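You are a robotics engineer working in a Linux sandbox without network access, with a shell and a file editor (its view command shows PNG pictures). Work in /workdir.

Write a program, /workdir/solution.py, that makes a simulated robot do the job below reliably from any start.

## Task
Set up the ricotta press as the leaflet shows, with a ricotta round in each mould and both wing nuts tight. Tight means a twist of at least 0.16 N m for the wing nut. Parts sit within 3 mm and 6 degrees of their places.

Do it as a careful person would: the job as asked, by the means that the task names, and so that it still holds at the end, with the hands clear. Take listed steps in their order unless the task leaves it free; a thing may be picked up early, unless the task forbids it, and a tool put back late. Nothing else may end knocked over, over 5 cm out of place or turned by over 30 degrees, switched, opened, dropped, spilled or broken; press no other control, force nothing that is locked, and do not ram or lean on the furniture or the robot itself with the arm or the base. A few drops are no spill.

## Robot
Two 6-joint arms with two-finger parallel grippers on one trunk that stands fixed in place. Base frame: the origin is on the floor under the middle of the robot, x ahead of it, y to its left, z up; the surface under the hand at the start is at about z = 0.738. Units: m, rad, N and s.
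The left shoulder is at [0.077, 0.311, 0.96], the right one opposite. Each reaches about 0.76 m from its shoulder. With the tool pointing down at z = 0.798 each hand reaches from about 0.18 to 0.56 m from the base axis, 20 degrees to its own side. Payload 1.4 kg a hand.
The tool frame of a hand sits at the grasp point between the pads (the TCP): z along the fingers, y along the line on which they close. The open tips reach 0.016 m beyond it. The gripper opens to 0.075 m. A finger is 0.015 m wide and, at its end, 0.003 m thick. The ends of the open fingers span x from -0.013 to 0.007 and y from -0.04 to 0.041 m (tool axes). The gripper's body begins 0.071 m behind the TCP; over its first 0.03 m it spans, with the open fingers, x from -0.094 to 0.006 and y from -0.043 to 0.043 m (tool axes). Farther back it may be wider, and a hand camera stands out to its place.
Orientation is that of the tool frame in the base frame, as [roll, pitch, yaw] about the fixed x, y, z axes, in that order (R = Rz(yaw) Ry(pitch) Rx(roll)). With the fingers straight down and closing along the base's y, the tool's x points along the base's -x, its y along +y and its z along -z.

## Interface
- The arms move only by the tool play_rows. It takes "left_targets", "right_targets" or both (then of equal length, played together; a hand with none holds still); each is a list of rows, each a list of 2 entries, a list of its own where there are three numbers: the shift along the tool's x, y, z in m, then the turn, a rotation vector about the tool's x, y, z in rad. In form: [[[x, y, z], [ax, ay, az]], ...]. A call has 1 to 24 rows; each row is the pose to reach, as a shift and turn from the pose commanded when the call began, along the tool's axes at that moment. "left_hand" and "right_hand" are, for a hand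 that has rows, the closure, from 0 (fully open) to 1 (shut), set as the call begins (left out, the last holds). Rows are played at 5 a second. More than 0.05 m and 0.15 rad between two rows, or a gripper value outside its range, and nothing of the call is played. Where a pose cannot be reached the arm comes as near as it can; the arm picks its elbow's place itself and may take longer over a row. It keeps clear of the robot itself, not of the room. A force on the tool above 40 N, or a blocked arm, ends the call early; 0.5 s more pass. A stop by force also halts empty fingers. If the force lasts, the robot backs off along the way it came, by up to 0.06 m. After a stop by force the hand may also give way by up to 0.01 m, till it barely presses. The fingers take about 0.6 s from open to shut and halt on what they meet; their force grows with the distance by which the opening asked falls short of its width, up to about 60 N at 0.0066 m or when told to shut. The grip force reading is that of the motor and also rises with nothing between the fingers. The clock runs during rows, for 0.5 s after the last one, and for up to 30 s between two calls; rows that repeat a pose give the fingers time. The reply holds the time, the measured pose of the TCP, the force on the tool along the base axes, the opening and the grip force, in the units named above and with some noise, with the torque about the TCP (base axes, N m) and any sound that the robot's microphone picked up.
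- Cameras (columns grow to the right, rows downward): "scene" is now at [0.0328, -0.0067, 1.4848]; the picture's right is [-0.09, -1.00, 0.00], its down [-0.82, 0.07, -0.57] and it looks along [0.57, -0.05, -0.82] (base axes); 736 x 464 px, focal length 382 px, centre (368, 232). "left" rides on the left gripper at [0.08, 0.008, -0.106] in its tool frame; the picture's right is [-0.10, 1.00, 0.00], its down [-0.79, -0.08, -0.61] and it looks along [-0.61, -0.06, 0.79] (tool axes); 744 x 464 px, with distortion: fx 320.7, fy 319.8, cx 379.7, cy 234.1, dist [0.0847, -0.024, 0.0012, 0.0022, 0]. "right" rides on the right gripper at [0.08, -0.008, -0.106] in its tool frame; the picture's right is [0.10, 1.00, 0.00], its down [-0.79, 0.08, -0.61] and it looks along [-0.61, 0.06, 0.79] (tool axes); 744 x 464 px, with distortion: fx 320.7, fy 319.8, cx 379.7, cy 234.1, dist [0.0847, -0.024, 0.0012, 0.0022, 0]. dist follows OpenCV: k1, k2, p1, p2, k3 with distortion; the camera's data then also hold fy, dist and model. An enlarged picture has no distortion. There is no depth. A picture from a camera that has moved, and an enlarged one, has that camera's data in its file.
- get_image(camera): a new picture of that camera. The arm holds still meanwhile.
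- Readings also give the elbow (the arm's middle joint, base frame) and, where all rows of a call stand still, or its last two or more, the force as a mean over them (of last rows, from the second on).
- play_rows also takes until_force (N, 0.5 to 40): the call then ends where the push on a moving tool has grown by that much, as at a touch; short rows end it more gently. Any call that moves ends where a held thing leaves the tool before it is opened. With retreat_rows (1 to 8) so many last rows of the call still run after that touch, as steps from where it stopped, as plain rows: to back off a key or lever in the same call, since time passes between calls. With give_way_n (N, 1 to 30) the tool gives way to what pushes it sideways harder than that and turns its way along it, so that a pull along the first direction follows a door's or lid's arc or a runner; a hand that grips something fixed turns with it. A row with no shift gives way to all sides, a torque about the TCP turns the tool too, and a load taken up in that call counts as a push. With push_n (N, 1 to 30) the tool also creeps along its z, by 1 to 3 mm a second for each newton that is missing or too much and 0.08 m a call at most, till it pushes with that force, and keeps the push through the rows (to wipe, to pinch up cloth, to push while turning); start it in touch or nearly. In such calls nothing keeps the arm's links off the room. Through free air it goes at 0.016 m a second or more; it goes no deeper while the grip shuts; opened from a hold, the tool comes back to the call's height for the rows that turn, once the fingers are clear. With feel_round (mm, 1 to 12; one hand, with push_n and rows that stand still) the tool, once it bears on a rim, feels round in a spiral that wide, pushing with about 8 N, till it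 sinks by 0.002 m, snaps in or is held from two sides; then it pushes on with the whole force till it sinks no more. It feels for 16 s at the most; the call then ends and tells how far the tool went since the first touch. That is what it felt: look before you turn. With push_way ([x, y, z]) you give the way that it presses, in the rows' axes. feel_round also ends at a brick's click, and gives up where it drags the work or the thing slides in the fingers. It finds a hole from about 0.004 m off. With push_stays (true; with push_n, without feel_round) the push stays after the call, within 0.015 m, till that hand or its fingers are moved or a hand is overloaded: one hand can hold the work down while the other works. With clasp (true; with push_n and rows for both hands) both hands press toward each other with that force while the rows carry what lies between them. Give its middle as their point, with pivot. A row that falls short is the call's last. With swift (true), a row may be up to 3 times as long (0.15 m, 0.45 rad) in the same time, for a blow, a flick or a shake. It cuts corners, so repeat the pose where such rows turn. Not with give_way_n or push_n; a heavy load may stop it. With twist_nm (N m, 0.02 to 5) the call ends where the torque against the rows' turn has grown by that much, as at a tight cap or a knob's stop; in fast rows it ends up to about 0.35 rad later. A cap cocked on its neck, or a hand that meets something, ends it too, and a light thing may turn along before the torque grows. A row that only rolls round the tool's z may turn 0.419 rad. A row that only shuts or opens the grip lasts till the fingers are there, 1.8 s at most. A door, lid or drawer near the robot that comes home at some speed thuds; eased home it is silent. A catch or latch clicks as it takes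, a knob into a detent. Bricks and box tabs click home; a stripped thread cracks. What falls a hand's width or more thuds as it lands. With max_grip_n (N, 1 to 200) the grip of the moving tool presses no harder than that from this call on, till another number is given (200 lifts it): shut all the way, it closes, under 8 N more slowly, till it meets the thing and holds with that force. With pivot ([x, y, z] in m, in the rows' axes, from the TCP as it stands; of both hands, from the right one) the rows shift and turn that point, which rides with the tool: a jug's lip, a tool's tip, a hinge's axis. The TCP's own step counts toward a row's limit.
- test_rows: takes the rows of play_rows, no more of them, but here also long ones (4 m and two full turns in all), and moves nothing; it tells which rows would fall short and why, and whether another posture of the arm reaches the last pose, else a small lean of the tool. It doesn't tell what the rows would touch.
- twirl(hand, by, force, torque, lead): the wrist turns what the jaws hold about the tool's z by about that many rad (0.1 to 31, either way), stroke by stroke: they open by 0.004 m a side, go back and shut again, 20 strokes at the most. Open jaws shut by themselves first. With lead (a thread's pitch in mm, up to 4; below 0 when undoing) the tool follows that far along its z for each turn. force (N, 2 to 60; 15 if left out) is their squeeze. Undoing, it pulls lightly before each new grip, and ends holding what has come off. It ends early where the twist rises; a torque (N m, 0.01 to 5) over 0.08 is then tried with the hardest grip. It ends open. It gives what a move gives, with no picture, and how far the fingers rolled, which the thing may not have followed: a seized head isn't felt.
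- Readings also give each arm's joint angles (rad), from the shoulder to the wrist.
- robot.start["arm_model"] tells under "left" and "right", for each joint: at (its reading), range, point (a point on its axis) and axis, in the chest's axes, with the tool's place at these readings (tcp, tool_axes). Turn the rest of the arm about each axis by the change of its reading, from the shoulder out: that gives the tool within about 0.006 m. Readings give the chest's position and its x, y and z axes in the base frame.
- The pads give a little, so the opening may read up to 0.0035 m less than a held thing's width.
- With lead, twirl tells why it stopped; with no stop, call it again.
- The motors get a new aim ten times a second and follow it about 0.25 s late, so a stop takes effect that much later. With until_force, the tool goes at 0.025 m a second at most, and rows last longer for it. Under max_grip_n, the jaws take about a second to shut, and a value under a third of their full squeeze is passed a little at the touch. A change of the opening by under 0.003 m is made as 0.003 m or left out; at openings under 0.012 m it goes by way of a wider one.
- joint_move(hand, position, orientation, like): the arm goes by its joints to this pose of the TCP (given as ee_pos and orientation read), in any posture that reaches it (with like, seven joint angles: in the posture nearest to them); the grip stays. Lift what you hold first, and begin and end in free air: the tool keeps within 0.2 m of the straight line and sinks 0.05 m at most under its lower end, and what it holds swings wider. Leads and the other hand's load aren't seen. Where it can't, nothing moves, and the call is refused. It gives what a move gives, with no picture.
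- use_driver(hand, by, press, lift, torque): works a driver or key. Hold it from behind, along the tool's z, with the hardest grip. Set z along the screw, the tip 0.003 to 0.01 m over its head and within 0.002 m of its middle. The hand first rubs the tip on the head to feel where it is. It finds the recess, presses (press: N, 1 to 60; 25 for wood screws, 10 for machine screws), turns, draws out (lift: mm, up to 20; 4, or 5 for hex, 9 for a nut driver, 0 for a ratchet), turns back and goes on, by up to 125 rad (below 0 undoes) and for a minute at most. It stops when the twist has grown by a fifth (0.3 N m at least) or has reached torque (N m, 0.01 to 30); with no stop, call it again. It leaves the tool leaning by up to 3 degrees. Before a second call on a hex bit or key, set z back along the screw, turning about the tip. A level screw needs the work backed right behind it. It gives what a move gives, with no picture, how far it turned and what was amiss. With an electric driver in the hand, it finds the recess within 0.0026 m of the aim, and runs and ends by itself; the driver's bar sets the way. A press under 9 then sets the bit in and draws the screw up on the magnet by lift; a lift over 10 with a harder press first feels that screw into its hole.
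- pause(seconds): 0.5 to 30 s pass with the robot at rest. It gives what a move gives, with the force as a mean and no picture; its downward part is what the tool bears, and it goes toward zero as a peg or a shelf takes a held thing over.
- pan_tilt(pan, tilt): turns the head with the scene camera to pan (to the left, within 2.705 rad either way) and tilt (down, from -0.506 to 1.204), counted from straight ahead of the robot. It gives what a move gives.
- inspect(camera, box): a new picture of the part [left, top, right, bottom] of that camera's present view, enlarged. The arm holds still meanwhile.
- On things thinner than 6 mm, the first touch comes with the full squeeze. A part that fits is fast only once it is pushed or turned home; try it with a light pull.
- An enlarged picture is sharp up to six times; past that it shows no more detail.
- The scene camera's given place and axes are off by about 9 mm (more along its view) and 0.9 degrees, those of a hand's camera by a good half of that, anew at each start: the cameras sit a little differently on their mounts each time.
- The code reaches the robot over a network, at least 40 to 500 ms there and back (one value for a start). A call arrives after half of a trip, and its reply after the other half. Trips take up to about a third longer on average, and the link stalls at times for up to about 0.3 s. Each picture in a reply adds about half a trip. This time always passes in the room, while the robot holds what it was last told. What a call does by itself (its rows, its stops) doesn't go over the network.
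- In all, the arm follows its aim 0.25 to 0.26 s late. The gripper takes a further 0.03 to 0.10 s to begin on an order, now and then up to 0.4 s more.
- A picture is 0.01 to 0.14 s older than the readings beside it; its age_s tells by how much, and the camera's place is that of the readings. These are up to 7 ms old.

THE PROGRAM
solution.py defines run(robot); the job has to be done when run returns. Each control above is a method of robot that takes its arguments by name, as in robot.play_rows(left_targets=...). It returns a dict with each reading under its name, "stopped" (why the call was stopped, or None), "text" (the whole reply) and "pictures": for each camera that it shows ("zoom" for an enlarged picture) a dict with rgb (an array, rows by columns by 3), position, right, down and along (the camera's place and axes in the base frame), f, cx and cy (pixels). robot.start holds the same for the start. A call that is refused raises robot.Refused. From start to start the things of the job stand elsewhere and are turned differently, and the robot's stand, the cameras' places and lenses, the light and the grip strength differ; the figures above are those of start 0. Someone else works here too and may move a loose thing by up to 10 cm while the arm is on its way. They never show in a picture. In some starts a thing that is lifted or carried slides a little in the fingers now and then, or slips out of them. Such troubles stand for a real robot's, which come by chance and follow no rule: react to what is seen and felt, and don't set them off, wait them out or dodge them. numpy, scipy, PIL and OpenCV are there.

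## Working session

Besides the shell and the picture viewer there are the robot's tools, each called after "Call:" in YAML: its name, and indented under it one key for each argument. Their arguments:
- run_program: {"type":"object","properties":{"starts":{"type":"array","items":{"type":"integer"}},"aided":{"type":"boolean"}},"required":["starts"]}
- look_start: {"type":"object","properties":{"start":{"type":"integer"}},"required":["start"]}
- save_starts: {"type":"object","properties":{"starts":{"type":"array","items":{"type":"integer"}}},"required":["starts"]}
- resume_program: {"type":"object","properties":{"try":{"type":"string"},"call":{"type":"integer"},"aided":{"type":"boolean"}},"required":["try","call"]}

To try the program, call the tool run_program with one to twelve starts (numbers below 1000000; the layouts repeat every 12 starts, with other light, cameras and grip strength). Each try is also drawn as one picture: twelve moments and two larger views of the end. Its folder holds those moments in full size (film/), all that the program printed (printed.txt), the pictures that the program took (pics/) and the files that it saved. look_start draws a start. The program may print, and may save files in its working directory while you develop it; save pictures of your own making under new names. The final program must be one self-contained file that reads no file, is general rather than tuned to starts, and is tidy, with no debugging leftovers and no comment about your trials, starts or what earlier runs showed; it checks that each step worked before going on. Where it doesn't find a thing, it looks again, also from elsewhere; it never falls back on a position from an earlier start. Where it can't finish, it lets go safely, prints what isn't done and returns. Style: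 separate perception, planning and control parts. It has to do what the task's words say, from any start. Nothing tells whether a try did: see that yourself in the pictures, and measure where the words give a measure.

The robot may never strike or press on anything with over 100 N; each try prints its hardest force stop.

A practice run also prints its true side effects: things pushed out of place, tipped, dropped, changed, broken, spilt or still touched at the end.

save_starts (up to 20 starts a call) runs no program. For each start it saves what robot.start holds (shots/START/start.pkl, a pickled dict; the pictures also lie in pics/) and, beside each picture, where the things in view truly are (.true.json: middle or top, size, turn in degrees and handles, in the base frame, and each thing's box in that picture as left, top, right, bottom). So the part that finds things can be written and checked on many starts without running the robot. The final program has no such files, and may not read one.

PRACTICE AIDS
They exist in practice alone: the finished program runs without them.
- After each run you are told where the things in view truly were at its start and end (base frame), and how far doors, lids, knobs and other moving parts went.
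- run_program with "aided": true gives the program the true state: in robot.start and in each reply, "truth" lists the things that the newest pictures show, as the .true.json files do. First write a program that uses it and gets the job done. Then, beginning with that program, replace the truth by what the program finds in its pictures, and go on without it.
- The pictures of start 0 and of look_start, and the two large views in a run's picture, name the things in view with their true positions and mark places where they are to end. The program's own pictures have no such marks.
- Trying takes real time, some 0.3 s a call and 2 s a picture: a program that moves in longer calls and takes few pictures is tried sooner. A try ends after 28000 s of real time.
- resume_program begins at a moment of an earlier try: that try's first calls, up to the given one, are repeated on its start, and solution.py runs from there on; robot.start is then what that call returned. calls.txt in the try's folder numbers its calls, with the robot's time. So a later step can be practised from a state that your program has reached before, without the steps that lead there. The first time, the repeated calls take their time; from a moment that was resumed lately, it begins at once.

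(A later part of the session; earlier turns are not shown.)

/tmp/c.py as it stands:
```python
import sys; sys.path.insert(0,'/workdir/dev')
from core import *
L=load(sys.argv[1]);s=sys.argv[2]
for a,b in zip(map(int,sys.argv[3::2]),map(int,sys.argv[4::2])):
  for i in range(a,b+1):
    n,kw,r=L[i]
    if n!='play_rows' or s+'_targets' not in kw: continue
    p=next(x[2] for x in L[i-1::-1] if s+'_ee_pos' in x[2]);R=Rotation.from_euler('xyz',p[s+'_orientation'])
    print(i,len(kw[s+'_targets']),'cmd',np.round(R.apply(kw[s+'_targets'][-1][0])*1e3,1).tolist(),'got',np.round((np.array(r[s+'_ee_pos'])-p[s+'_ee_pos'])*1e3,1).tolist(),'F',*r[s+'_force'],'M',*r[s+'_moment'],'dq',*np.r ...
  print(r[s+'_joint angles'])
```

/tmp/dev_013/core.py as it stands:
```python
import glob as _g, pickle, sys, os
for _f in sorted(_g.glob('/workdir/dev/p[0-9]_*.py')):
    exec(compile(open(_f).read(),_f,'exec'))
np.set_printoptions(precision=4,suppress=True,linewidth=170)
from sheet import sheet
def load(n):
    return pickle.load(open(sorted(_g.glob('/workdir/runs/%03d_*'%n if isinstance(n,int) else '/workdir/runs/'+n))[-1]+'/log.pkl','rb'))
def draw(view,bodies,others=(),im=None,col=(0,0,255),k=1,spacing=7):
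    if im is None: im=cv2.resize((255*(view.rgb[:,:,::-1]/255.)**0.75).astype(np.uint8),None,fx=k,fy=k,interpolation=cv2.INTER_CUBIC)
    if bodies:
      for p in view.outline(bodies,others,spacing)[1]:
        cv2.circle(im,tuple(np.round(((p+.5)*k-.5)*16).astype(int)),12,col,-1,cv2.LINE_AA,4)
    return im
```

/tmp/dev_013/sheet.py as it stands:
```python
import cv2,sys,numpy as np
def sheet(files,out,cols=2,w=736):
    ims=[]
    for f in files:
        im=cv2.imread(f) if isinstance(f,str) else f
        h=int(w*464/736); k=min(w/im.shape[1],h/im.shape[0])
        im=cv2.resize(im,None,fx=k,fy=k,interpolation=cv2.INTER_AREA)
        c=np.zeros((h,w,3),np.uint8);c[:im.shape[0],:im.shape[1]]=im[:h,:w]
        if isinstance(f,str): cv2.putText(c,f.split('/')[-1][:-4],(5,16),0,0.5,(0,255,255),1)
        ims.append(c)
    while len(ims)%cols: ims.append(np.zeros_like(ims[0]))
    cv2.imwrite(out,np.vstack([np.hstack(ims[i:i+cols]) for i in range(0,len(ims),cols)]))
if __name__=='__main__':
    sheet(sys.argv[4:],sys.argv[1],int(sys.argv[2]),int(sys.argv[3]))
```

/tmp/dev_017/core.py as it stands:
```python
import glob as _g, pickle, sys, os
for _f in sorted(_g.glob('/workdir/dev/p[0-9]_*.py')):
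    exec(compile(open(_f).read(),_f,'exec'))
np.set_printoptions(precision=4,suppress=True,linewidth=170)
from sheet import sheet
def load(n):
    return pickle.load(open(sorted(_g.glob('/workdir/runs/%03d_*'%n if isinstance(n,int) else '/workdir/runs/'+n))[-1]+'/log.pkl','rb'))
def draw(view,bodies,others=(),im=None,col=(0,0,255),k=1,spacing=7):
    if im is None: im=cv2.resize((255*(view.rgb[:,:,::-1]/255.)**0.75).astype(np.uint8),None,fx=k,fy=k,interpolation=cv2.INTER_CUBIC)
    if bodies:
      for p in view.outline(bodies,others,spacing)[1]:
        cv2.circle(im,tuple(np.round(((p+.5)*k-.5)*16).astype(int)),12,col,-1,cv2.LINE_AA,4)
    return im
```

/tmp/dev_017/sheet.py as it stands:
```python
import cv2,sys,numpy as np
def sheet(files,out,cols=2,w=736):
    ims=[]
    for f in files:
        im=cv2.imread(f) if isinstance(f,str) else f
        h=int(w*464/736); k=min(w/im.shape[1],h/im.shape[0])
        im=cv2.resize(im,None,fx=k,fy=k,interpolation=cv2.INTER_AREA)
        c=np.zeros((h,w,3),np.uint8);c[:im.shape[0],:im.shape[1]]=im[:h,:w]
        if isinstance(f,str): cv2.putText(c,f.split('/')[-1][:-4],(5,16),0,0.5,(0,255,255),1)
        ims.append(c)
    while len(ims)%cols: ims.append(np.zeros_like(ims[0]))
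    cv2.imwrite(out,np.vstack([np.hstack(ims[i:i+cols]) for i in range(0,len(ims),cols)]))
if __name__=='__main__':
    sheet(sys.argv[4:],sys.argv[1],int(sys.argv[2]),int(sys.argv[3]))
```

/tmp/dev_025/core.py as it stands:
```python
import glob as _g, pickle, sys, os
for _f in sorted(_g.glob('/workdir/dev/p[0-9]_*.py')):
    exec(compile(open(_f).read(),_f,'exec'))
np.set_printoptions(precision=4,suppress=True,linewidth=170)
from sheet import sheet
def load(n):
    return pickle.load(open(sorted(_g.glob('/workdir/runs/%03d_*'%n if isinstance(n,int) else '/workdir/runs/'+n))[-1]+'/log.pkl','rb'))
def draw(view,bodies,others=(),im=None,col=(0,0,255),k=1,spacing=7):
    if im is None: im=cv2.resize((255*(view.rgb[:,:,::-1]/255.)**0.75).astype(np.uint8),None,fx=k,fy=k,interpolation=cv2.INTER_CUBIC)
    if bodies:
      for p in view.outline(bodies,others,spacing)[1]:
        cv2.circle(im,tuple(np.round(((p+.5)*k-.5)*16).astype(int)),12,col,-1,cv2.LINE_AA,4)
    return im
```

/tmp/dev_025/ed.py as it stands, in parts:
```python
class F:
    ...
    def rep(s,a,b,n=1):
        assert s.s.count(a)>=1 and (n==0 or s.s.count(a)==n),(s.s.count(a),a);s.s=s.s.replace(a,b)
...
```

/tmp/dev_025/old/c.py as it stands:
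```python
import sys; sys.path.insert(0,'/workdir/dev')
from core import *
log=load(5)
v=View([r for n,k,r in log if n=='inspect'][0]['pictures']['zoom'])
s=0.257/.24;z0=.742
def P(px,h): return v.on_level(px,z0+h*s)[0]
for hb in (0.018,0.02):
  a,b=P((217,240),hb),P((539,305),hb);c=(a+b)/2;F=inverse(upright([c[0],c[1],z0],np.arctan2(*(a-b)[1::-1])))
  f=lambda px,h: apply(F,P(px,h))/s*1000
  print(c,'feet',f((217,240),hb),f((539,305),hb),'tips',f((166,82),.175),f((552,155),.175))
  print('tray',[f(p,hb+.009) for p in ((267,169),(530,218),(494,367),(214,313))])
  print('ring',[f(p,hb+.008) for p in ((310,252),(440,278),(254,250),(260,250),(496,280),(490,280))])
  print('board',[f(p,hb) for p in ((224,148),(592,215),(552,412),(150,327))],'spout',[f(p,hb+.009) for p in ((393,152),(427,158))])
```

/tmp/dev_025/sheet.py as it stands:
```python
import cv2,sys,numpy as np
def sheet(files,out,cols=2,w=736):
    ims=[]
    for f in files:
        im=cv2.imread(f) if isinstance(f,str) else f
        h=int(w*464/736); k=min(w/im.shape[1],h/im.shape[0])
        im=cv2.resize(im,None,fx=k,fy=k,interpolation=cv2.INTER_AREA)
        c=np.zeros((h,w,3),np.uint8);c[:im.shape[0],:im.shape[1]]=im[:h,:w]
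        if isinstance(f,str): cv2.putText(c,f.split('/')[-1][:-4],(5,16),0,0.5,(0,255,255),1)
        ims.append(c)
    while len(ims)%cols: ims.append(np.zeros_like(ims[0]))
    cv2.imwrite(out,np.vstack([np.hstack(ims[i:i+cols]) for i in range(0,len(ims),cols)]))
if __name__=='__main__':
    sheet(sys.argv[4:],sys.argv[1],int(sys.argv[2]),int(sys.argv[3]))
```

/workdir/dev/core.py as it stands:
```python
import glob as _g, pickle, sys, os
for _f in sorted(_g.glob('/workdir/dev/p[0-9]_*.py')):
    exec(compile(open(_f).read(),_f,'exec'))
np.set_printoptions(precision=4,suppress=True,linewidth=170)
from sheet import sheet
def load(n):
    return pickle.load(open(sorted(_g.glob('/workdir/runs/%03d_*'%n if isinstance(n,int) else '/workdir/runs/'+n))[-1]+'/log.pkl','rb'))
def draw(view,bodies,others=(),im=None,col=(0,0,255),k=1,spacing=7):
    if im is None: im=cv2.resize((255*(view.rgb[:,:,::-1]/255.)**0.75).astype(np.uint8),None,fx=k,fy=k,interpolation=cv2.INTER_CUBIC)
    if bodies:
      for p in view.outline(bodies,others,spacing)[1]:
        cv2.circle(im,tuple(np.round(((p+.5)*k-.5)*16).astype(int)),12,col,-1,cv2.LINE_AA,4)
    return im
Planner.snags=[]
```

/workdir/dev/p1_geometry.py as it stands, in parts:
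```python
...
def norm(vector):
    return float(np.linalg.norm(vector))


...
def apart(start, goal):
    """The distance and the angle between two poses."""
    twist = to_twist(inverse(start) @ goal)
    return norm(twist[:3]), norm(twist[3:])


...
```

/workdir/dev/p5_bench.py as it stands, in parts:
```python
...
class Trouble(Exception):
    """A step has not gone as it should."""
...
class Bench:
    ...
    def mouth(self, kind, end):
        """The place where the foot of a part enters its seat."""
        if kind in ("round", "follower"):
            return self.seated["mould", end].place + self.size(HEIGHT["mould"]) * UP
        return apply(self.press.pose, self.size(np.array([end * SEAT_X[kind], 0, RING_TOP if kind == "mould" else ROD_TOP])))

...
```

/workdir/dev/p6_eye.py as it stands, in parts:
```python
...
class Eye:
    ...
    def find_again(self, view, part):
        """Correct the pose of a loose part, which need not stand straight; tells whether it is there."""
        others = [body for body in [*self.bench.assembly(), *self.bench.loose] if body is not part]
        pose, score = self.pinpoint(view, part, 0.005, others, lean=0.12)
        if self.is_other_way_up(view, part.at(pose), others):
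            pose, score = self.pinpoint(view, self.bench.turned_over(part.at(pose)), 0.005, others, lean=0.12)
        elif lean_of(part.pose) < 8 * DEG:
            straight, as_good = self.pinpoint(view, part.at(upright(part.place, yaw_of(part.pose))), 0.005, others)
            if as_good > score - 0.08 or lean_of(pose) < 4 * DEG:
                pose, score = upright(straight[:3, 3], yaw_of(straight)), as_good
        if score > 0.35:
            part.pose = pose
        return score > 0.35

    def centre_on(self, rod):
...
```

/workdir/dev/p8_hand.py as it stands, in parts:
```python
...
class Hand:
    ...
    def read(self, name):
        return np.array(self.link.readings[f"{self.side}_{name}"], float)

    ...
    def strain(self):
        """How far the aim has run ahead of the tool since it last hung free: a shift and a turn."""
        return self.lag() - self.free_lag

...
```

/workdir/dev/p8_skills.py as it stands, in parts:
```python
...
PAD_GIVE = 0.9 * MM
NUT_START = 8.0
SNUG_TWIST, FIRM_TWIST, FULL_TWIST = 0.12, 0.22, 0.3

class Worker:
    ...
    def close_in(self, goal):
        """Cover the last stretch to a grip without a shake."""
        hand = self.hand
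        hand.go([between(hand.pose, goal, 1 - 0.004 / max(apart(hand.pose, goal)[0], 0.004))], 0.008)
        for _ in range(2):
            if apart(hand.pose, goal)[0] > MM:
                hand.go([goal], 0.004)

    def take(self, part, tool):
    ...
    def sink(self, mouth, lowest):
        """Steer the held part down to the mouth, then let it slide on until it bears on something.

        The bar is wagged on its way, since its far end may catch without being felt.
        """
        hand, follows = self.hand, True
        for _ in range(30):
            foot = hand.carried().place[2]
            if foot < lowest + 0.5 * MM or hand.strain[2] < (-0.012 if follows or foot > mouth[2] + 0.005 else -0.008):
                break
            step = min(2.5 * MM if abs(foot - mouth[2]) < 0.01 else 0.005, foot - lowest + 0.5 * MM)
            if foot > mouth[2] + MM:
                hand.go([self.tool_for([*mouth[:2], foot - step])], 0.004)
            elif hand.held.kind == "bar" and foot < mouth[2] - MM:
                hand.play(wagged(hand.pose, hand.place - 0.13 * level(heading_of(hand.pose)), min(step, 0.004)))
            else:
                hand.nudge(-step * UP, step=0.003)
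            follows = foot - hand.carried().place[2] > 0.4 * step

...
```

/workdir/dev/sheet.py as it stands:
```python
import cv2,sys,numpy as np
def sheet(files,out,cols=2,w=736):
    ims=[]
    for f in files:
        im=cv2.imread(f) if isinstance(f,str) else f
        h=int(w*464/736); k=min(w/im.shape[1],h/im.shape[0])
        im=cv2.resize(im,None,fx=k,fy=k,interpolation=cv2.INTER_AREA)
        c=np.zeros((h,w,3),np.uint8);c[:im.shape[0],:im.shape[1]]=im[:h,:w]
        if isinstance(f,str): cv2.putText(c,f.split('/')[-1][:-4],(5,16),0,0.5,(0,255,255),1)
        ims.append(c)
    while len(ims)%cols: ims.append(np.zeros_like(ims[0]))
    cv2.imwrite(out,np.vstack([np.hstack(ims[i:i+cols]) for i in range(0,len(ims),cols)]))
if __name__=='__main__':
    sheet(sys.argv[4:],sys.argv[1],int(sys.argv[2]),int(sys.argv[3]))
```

```bash
cd /workdir && python3 dev/sheet.py /tmp/a.png 3 600 runs/030_start185/fit/0370.jpg runs/030_start185/fit/0372.jpg runs/030_start185/fit/0398.jpg runs/030_start184/fit/0544.jpg runs/030_start184/fit/0546.jpg runs/030_start184/fit/0547.jpg runs/030_start184/fit/0570.jpg runs/030_start184/fit/0572.jpg runs/030_start184/fit/0573.jpg; python3 /tmp/c.py 030_start184 right 542 551 571 582; grep -n "truth" runs/030_start185/dbg.txt | sed "s/.*\(('bar[^)]*)\).*/\1/"
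```

```text
542 4 cmd [2.5, 21.9, -27.4] got [2.1, 20.7, -27.7] F -2.9 -3.2 -1.6 M 0.03 -0.01 -0.05 dq 14 135 0 -134 42 -22 -18 
543 9 cmd [1.3, -2.3, 2.9] got [1.1, -0.1, -1.7] F -0.1 -0.2 0.2 M -0.01 0.02 -0.01 dq -2 1 0 3 -5 -4 -5 
545 9 cmd [0.5, 1.4, -3.2] got [-0.4, 1.5, -6.9] F -0.7 -0.3 -0.7 M 0.04 0.0 0.0 dq 9 25 0 -26 19 30 17 
548 10 cmd [7.2, -8.1, -2.5] got [6.8, -7.6, -1.5] F -0.7 -0.9 -1.2 M -0.01 -0.01 0.0 dq -23 -53 0 114 -94 -21 -10 
549 2 cmd [0.4, -0.5, -2.4] got [-0.2, -0.3, 2.5] F -2.4 -2.8 -1.2 M 0.01 0.04 -0.01 dq 0 2 0 -13 14 0 0 
550 3 cmd [0.6, -0.2, -5.0] got [1.0, -0.1, -0.8] F -1.9 -2.2 -0.6 M 0.0 0.0 0.02 dq -2 2 0 -1 -2 -4 0 
551 3 cmd [-0.4, -0.1, -5.0] got [0.4, 1.2, -1.5] F -0.5 0.0 0.9 M -0.02 0.02 -0.02 dq 0 0 0 10 -15 0 0 
[0.883, 0.754, 0.0, 1.047, 0.641, 1.223, -0.363]
571 10 cmd [2.1, -3.6, -9.2] got [2.4, -3.7, -11.6] F -0.2 -0.7 -1.1 M -0.01 0.03 0.02 dq -3 -21 0 84 -71 9 -5 
574 10 cmd [5.9, -8.8, -1.7] got [5.6, -8.1, 2.2] F 0.3 -0.6 -0.4 M 0.0 0.01 -0.01 dq -13 56 0 -137 148 8 -26 
575 9 cmd [0.3, -0.7, -3.9] got [0.3, -2.1, -6.6] F -1.1 -2.0 -0.8 M 0.01 -0.03 -0.04 dq -1 -2 0 27 -17 2 -2 
576 9 cmd [0.0, 1.4, 2.7] got [1.1, 2.5, 5.9] F -1.5 -2.2 0.0 M 0.01 -0.03 0.0 dq 0 7 0 -34 17 -5 2 
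577 9 cmd [-1.1, -1.1, -3.2] got [-1.6, -1.9, -6.7] F -1.2 -1.2 -1.2 M -0.01 0.0 -0.04 dq 0 -5 0 34 -17 5 -2 
578 3 cmd [0.6, 0.8, -2.6] got [-0.3, 0.2, -0.1] F -1.4 -0.3 -0.3 M -0.03 0.02 0.01 dq 1 0 0 0 0 0 0 
579 3 cmd [0.9, 0.6, -2.6] got [1.7, 1.5, -2.7] F 1.5 2.9 1.7 M -0.02 0.04 0.0 dq -1 -2 0 17 -30 0 2 
580 3 cmd [-0.9, -0.9, -2.4] got [0.1, 0.6, -0.6] F -0.5 -1.5 0.5 M -0.06 -0.03 0.01 dq 1 -2 0 7 -7 0 -2 
581 3 cmd [-1.0, -1.5, -2.4] got [0.3, -0.4, 0.3] F 3.0 3.3 0.8 M -0.05 0.05 0.0 dq -1 0 0 2 0 0 0 
582 3 cmd [-1.3, -1.1, -2.4] got [-0.2, 0.2, -0.4] F -0.9 -0.3 1.2 M 0.03 0.01 -0.02 dq 0 0 0 0 -2 -2 0 
[0.908, 0.785, 0.0, 0.995, 0.691, 1.347, -0.255]
('bar', [0.466, -0.237, 0.744], 0.0, 0)
('bar', [0.479, -0.231, 0.744], 2.0, 0)
```

View /tmp/a.png

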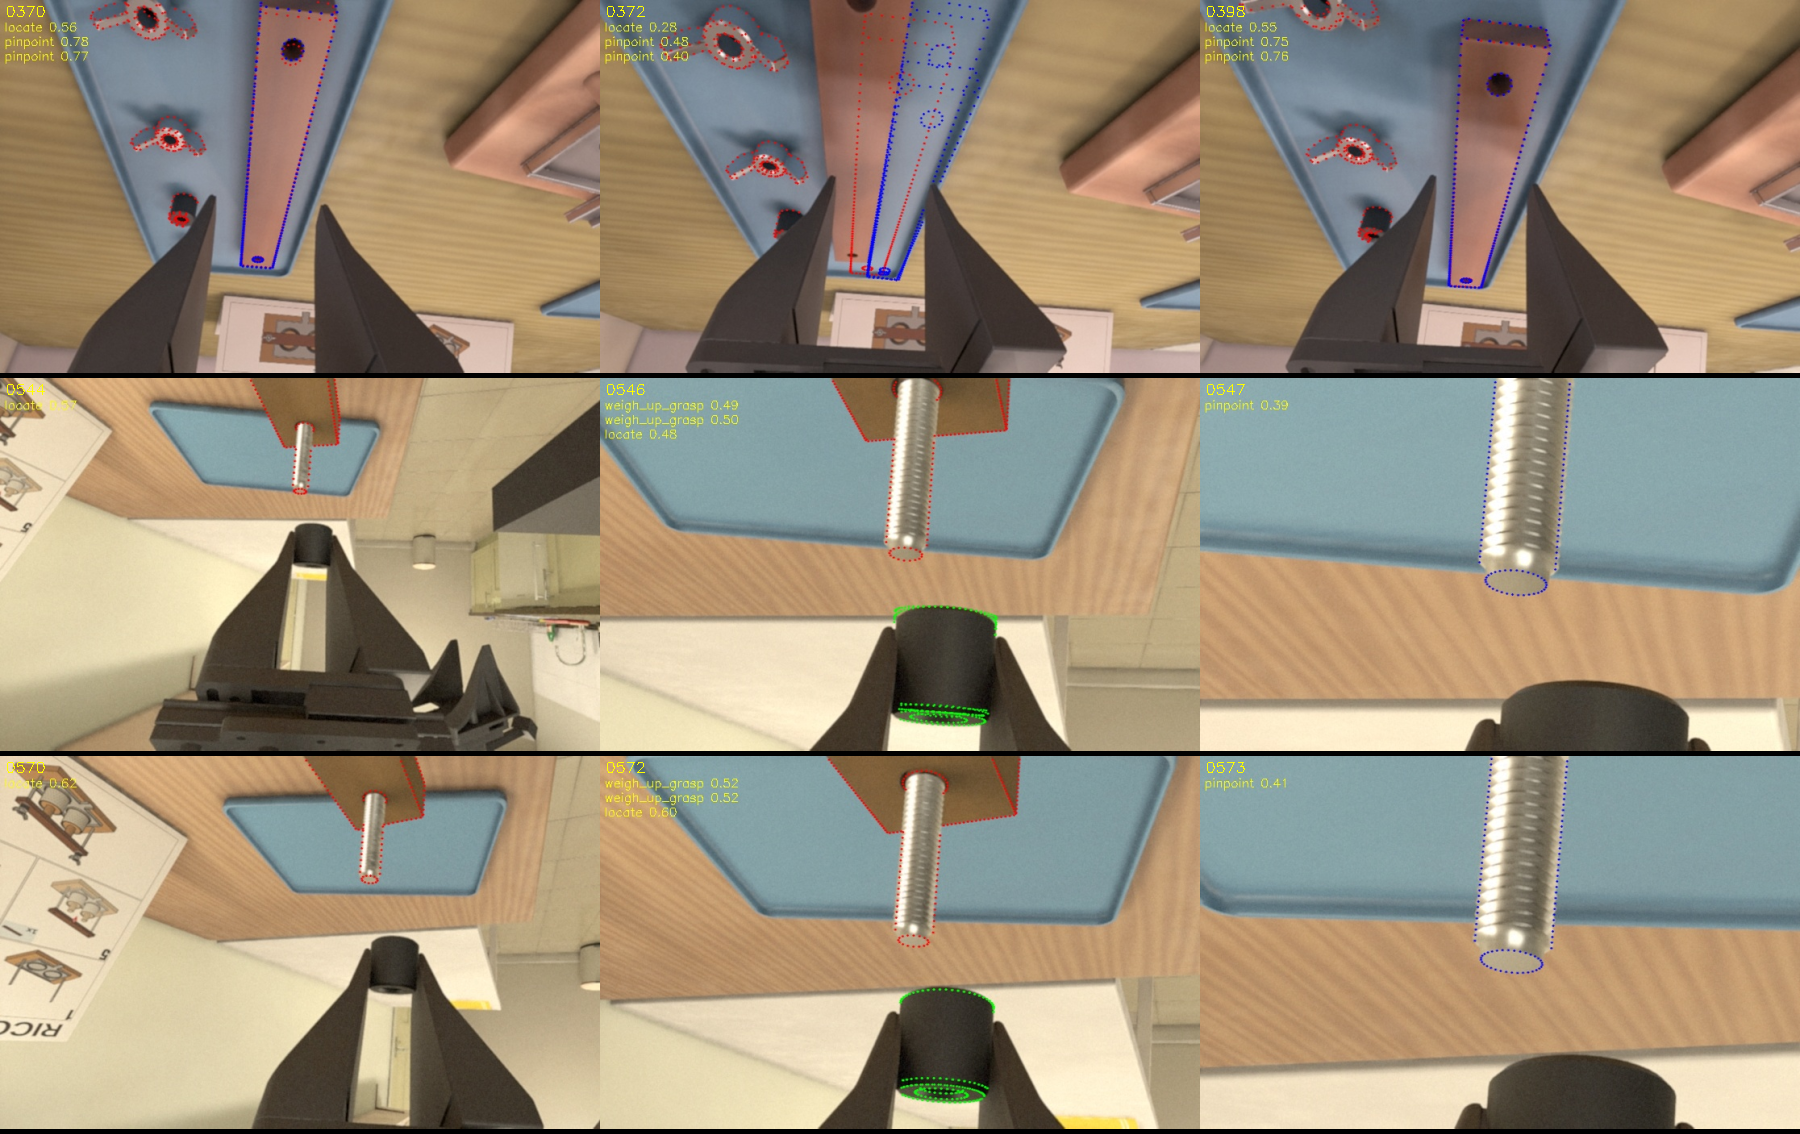

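```bash
cd /workdir && grep -h SOUND runs/030_*/dbg.txt runs/026_*/dbg.txt | cut -c1-200 | sort | uniq -c | head -20; cat > /tmp/fa.py <<'E'
import glob,re,collections,numpy as np
S=collections.defaultdict(list)
for f in sorted(glob.glob('/workdir/runs/0[23][06]_start*/dbg.txt')):
    last={}
    for l in open(f):
        m=re.match(r'\s*(\d+)\s+fit pinpoint\s+(\w+)\s+1 sc ([\d.]+) n\s+(\d+) cost\s+([\d.]+)',l)
        if m and m[2]!='rod':
            last.setdefault((m[1],m[2]),[]).append((float(m[3]),float(m[5])))
    for (n,k),v in last.items(): S[k].append((max(v)[0],max(v)[1],f.split('/')[-2][-3:],n))
for k,v in S.items():
    v.sort();print(k,len(v),'median',v[len(v)//2][0],v[:8]);print('    costs',sorted(v,key=lambda x:-x[1])[:6])
E
python3 /tmp/fa.py; python3 - <<'E'
import pickle,sys
sys.path.insert(0,'/workdir/dev')
from core import *
L=load('030_start184')
t=[x for x in L if x[2].get('truth')][-1][2]['truth']
print([e for e in t if e['name'] in('wing nut','press base')])
E
```

```text
      1  197    SOUND ['heard: thud']
mould 98 median 0.65 [(0.54, 0.0, '193', '155'), (0.56, 0.0, '158', '123'), (0.57, 0.3, '184', '185'), (0.58, 0.0, '186', '157'), (0.58, 0.1, '158', '121'), (0.58, 3.6, '189', '121'), (0.58, 7.1, '158', '164'), (0.58, 15.4, '167', '212')]
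    costs [(0.7, 37.9, '189', '119'), (0.7, 27.3, '191', '286'), (0.64, 16.9, '193', '197'), (0.58, 15.5, '167', '215'), (0.58, 15.4, '167', '212'), (0.63, 13.7, '163', '257')]
round 97 median 0.69 [(0.63, 0.3, '163', '338'), (0.63, 0.5, '158', '205'), (0.64, 0.0, '166', '219'), (0.64, 0.1, '161', '243'), (0.64, 0.1, '167', '297'), (0.64, 0.1, '185', '202'), (0.64, 0.3, '166', '217'), (0.65, 0.0, '189', '243')]
    costs [(0.71, 8.9, '160', '226'), (0.69, 8.2, '162', '247'), (0.69, 6.5, '162', '245'), (0.65, 6.0, '184', '265'), (0.69, 5.6, '166', '172'), (0.71, 4.3, '189', '200')]
follower 98 median 0.62 [(0.06, 8.7, '157', '268'), (0.49, 1.5, '159', '283'), (0.5, 0.0, '166', '295'), (0.52, 0.0, '166', '297'), (0.52, 3.4, '159', '285'), (0.53, 0.0, '161', '330'), (0.53, 0.0, '192', '322'), (0.53, 0.1, '157', '330')]
    costs [(0.58, 13.9, '160', '265'), (0.68, 9.6, '183', '252'), (0.06, 8.7, '157', '268'), (0.65, 4.8, '166', '259'), (0.72, 4.0, '192', '280'), (0.6, 3.5, '163', '427')]
bar 52 median 0.79 [(0.48, 22.7, '185', '372'), (0.6, 1.4, '163', '468'), (0.64, 0.1, '167', '530'), (0.67, 0.4, '191', '560'), (0.7, 0.4, '162', '414'), (0.7, 0.4, '186', '425'), (0.73, 0.7, '188', '383'), (0.74, 0.2, '164', '362')]
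    costs [(0.48, 22.7, '185', '372'), (0.85, 4.2, '190', '385'), (0.77, 3.0, '185', '395'), (0.74, 1.8, '163', '470'), (0.8, 1.8, '189', '368'), (0.82, 1.7, '161', '370')]
spacer 101 median 0.74 [(0.51, 1.0, '188', '526'), (0.55, 0.2, '188', '528'), (0.56, 12.0, '160', '423'), (0.61, 0.3, '160', '449'), (0.64, 0.4, '167', '633'), (0.65, 0.1, '184', '484'), (0.66, 0.0, '185', '495'), (0.66, 0.0, '187', '593')]
    costs [(0.56, 12.0, '160', '423'), (0.73, 6.8, '163', '521'), (0.8, 3.7, '165', '459'), (0.67, 2.6, '186', '519'), (0.73, 2.4, '192', '469'), (0.74, 2.4, '187', '544')]
nut 96 median 0.55 [(0.39, 0.1, '161', '521'), (0.43, 0.3, '159', '509'), (0.45, 0.1, '158', '563'), (0.45, 0.1, '184', '610'), (0.48, 0.2, '160', '560'), (0.48, 0.4, '167', '677'), (0.49, 0.0, '167', '772'), (0.49, 0.0, '185', '548')]
    costs [(0.57, 3.5, '159', '506'), (0.55, 1.6, '161', '519'), (0.56, 1.1, '186', '559'), (0.5, 1.0, '189', '516'), (0.62, 1.0, '183', '497'), (0.55, 0.9, '185', '545')]
[{'name': 'press base', 'centre': [0.388, 0.073, 0.836], 'size': [0.242, 0.151, 0.176], 'yaw': -85.0, 'tilt': 0, 'foot_top_z': [0.748, 0.924]}, {'name': 'wing nut', 'centre': [0.404, -0.027, 0.921], 'size': [0.044, 0.018, 0.022], 'yaw': -78.0, 'tilt': 0, 'foot_top_z': [0.91, 0.932]}, {'name': 'wing nut', 'centre': [0.386, 0.174, 0.921], 'size': [0.044, 0.018, 0.022], 'yaw': -60.0, 'tilt': 0, 'foot_top_z': [0.91, 0.932]}]
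```

```bash
cd /workdir && cat dev/ed.py dev/stub_drop.py; grep -h "close_in" runs/030_*/dbg.txt runs/026_*/dbg.txt | sed 's/.*strain//;s/[][]//g' | awk '{print sqrt($1*$1+$2*$2+$3*$3)}' | sort -n | tail -12 | tr '\n' ' '
```

```text
class F:
    def __init__(s,n): s.p='/workdir/dev/'+n;s.s=open(s.p).read()
    def __enter__(s): return s
    def __exit__(s,e,*a):
        if not e: open(s.p,'w').write(s.s)
    def rep(s,a,b,n=1):
        assert s.s.count(a)>=1 and (n==0 or s.s.count(a)==n),(s.s.count(a),a);s.s=s.s.replace(a,b)
    def cut(s,a,b,new=''):
        i=s.s.index(a);j=s.s.index(b,i+1) if b else len(s.s);s.s=s.s[:i]+new+s.s[j:]
import sys; sys.path.insert(0,'/workdir/dev')
from dbg import *
def run(robot): guarded(main)(robot)
SETS=[['mould','spacer'],['round','nut'],['follower','spacer'],['spacer','nut','bar']]
def main(robot):
    n=int(os.getcwd().split('start')[-1]);todo=list(SETS[n%4]);rng=np.random.default_rng(n);lift=Worker.lift;core.ATTEMPTS=14
    def drop(s):
        lift(s);h=s.hand;k=h.held.kind
        if k in todo:
            todo.remove(k);p=h.carried();mid=s.bench.middle(p)
            if k!='bar':
                a=np.clip(rng.uniform(45,70)*DEG,0,55*DEG-tilt_of(h.pose)) if tilt_of(h.pose)<18*DEG else -rng.uniform(45,55)*DEG
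                b=bearing(h.side,mid);d=norm((mid-shoulder_of(h.side))[:2])
                goal=tool_pose(h.place+(.01 if a>0 else .075)*UP-(a<0)*max(d-.38,0)*level(b),heading_of(h.pose),tilt_of(h.pose)+a)
                s.follow(s.way_to(goal))
            else: h.go([raised(h.pose,.03)@turned(2,.3)@turned(0,.3)])
            say('INJECT',k);h.open_to(FULL_OPENING);raise Trouble('injected drop of the '+k)
    Worker.lift=drop;Job.tighten=lambda s,e: None
    job=Job(robot);job.run()
    job.surveyor.view_of(box_around(job.bench.assembly(),.02));say('END',job.twists,true_rel())
11.091 11.1054 11.1615 11.3177 11.3428 11.3675 11.887 12.5132 12.5964 16.3576 35.2734 42.7778 
```

```bash
cd /workdir && grep -A1 "close_in" runs/030_*/dbg.txt runs/026_*/dbg.txt runs/027_*/dbg.txt | python3 -c "
import sys,re,numpy as np
L=sys.stdin.read().split('\n')
for a,b in zip(L,L[1:]):
    if 'close_in' in a:
        v=np.array(re.findall(r'-?[\d.]+',a.split('strain')[1]),float)
        if np.linalg.norm(v)>13: print(a[5:130]);print('    ',b[28:140])
"
```

```text
030_start185/dbg.txt: 375    close_in [ -7.    2.1 -12.9] strain [-20.8   7.1 -36.7]
     77 TROUBLE the fingers did not close on the bar ['work', 'install', 'fetch', 'take']
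026_start161/dbg.txt: 102    close_in [-2.9 -0.6 -2.6] strain [ -7.1  -2.  -14.6]
     04    took mould width 56.2 expected 56.5 true [np.float64(56.0)] grasp [  29.9    0.    35.4    0.3 -134.6    0
026_start163/dbg.txt:  71    close_in [ -7.3   3.4 -13.9] strain [ -0.1   7.8 -34.4]
     73 TROUBLE the fingers did not close on the rod ['get_ready', 'bring_press_near', 'haul']
027_start168/dbg.txt: 173    close_in [-2.5 -2.2 -8.3] strain [ -8.   -7.3 -23.6]
     75 TROUBLE the fingers did not close on the mould ['work', 'install', 'fetch', 'take']
027_start168/dbg.txt: 303    close_in [-2.  -1.6 -6.5] strain [ -7.8  -6.6 -22.3]
     05 TROUBLE the fingers did not close on the mould ['work', 'install', 'fetch', 'take']
027_start168/dbg.txt: 400    close_in [-2.3 -1.4 -8.2] strain [ -6.8  -4.8 -23.2]
     02 TROUBLE the fingers did not close on the mould ['work', 'install', 'fetch', 'take']
027_start168/dbg.txt: 548    close_in [-2.3 -1.9 -7.4] strain [ -6.3  -6.4 -19.9]
     50 TROUBLE the fingers did not close on the mould ['work', 'install', 'fetch', 'take']
027_start176/dbg.txt:  74    close_in [-0.4  0.7 -0.5] strain [  0.6   1.3 -13.1]
     76    rod left p [442.7   3.2 877.1] ori [ -0.1 -14.9 -37.7] strain [  1.6   0.5 -11. ] [ 0.8  0.9 -0. ] F [-2. 
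027_start176/dbg.txt: 176    close_in [-1.6 -2.4 -8.1] strain [ -7.6  -5.6 -23.6]
     78 TROUBLE the fingers did not close on the mould ['work', 'install', 'fetch', 'take']
027_start179/dbg.txt: 465    close_in [-0.2  1.   2.1] strain [ -3.2  -3.3 -12.4]
     67    took follower width 23.4 expected 23.9 true [np.float64(54.0)] grasp [  12.4    0.    46.1   61.5 -149.1  
```

```bash
cd /workdir/dev && cat > /tmp/e.py <<'E'
import sys;sys.path.insert(0,'/workdir/dev')
from ed import F
with F('p8_skills.py') as f:
    f.rep('''            if apart(hand.pose, goal)[0] > MM:
                hand.go([goal], 0.004)
''','''            if apart(hand.pose, goal)[0] > MM and norm(hand.strain[:3]) < BLOCKED:
                hand.go([goal], 0.004)
        if norm(hand.strain[:3]) >= BLOCKED:
            self.planner.snags.append(goal)
            raise Trouble("the fingers meet something on the way to a grip")
''')
    f.rep('''NUT_START = 8.0
''','''BLOCKED = 0.02
NUT_START = 8.0
''')
    f.rep('''            if foot < lowest + 0.5 * MM or hand.strain[2] < (-0.012 if follows or foot > mouth[2] + 0.005 else -0.008):
                break
''','''            most = 0.016 if foot > mouth[2] + 0.005 else 0.012 if follows else 0.008
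            if foot < lowest + 0.5 * MM or -hand.strain[2] > most:
                break
''')
with F('p6_eye.py') as f:
    f.rep('''        if score > 0.35:
            part.pose = pose
        return score > 0.35
''','''        if score < (0.55 if part.kind == "bar" else 0.35):
            return False
        part.pose = pose
        return True
''')
E
python3 /tmp/e.py && cp stub_drop.py ../solution.py && python3 -c "import core"
```

```text
(no output)
```

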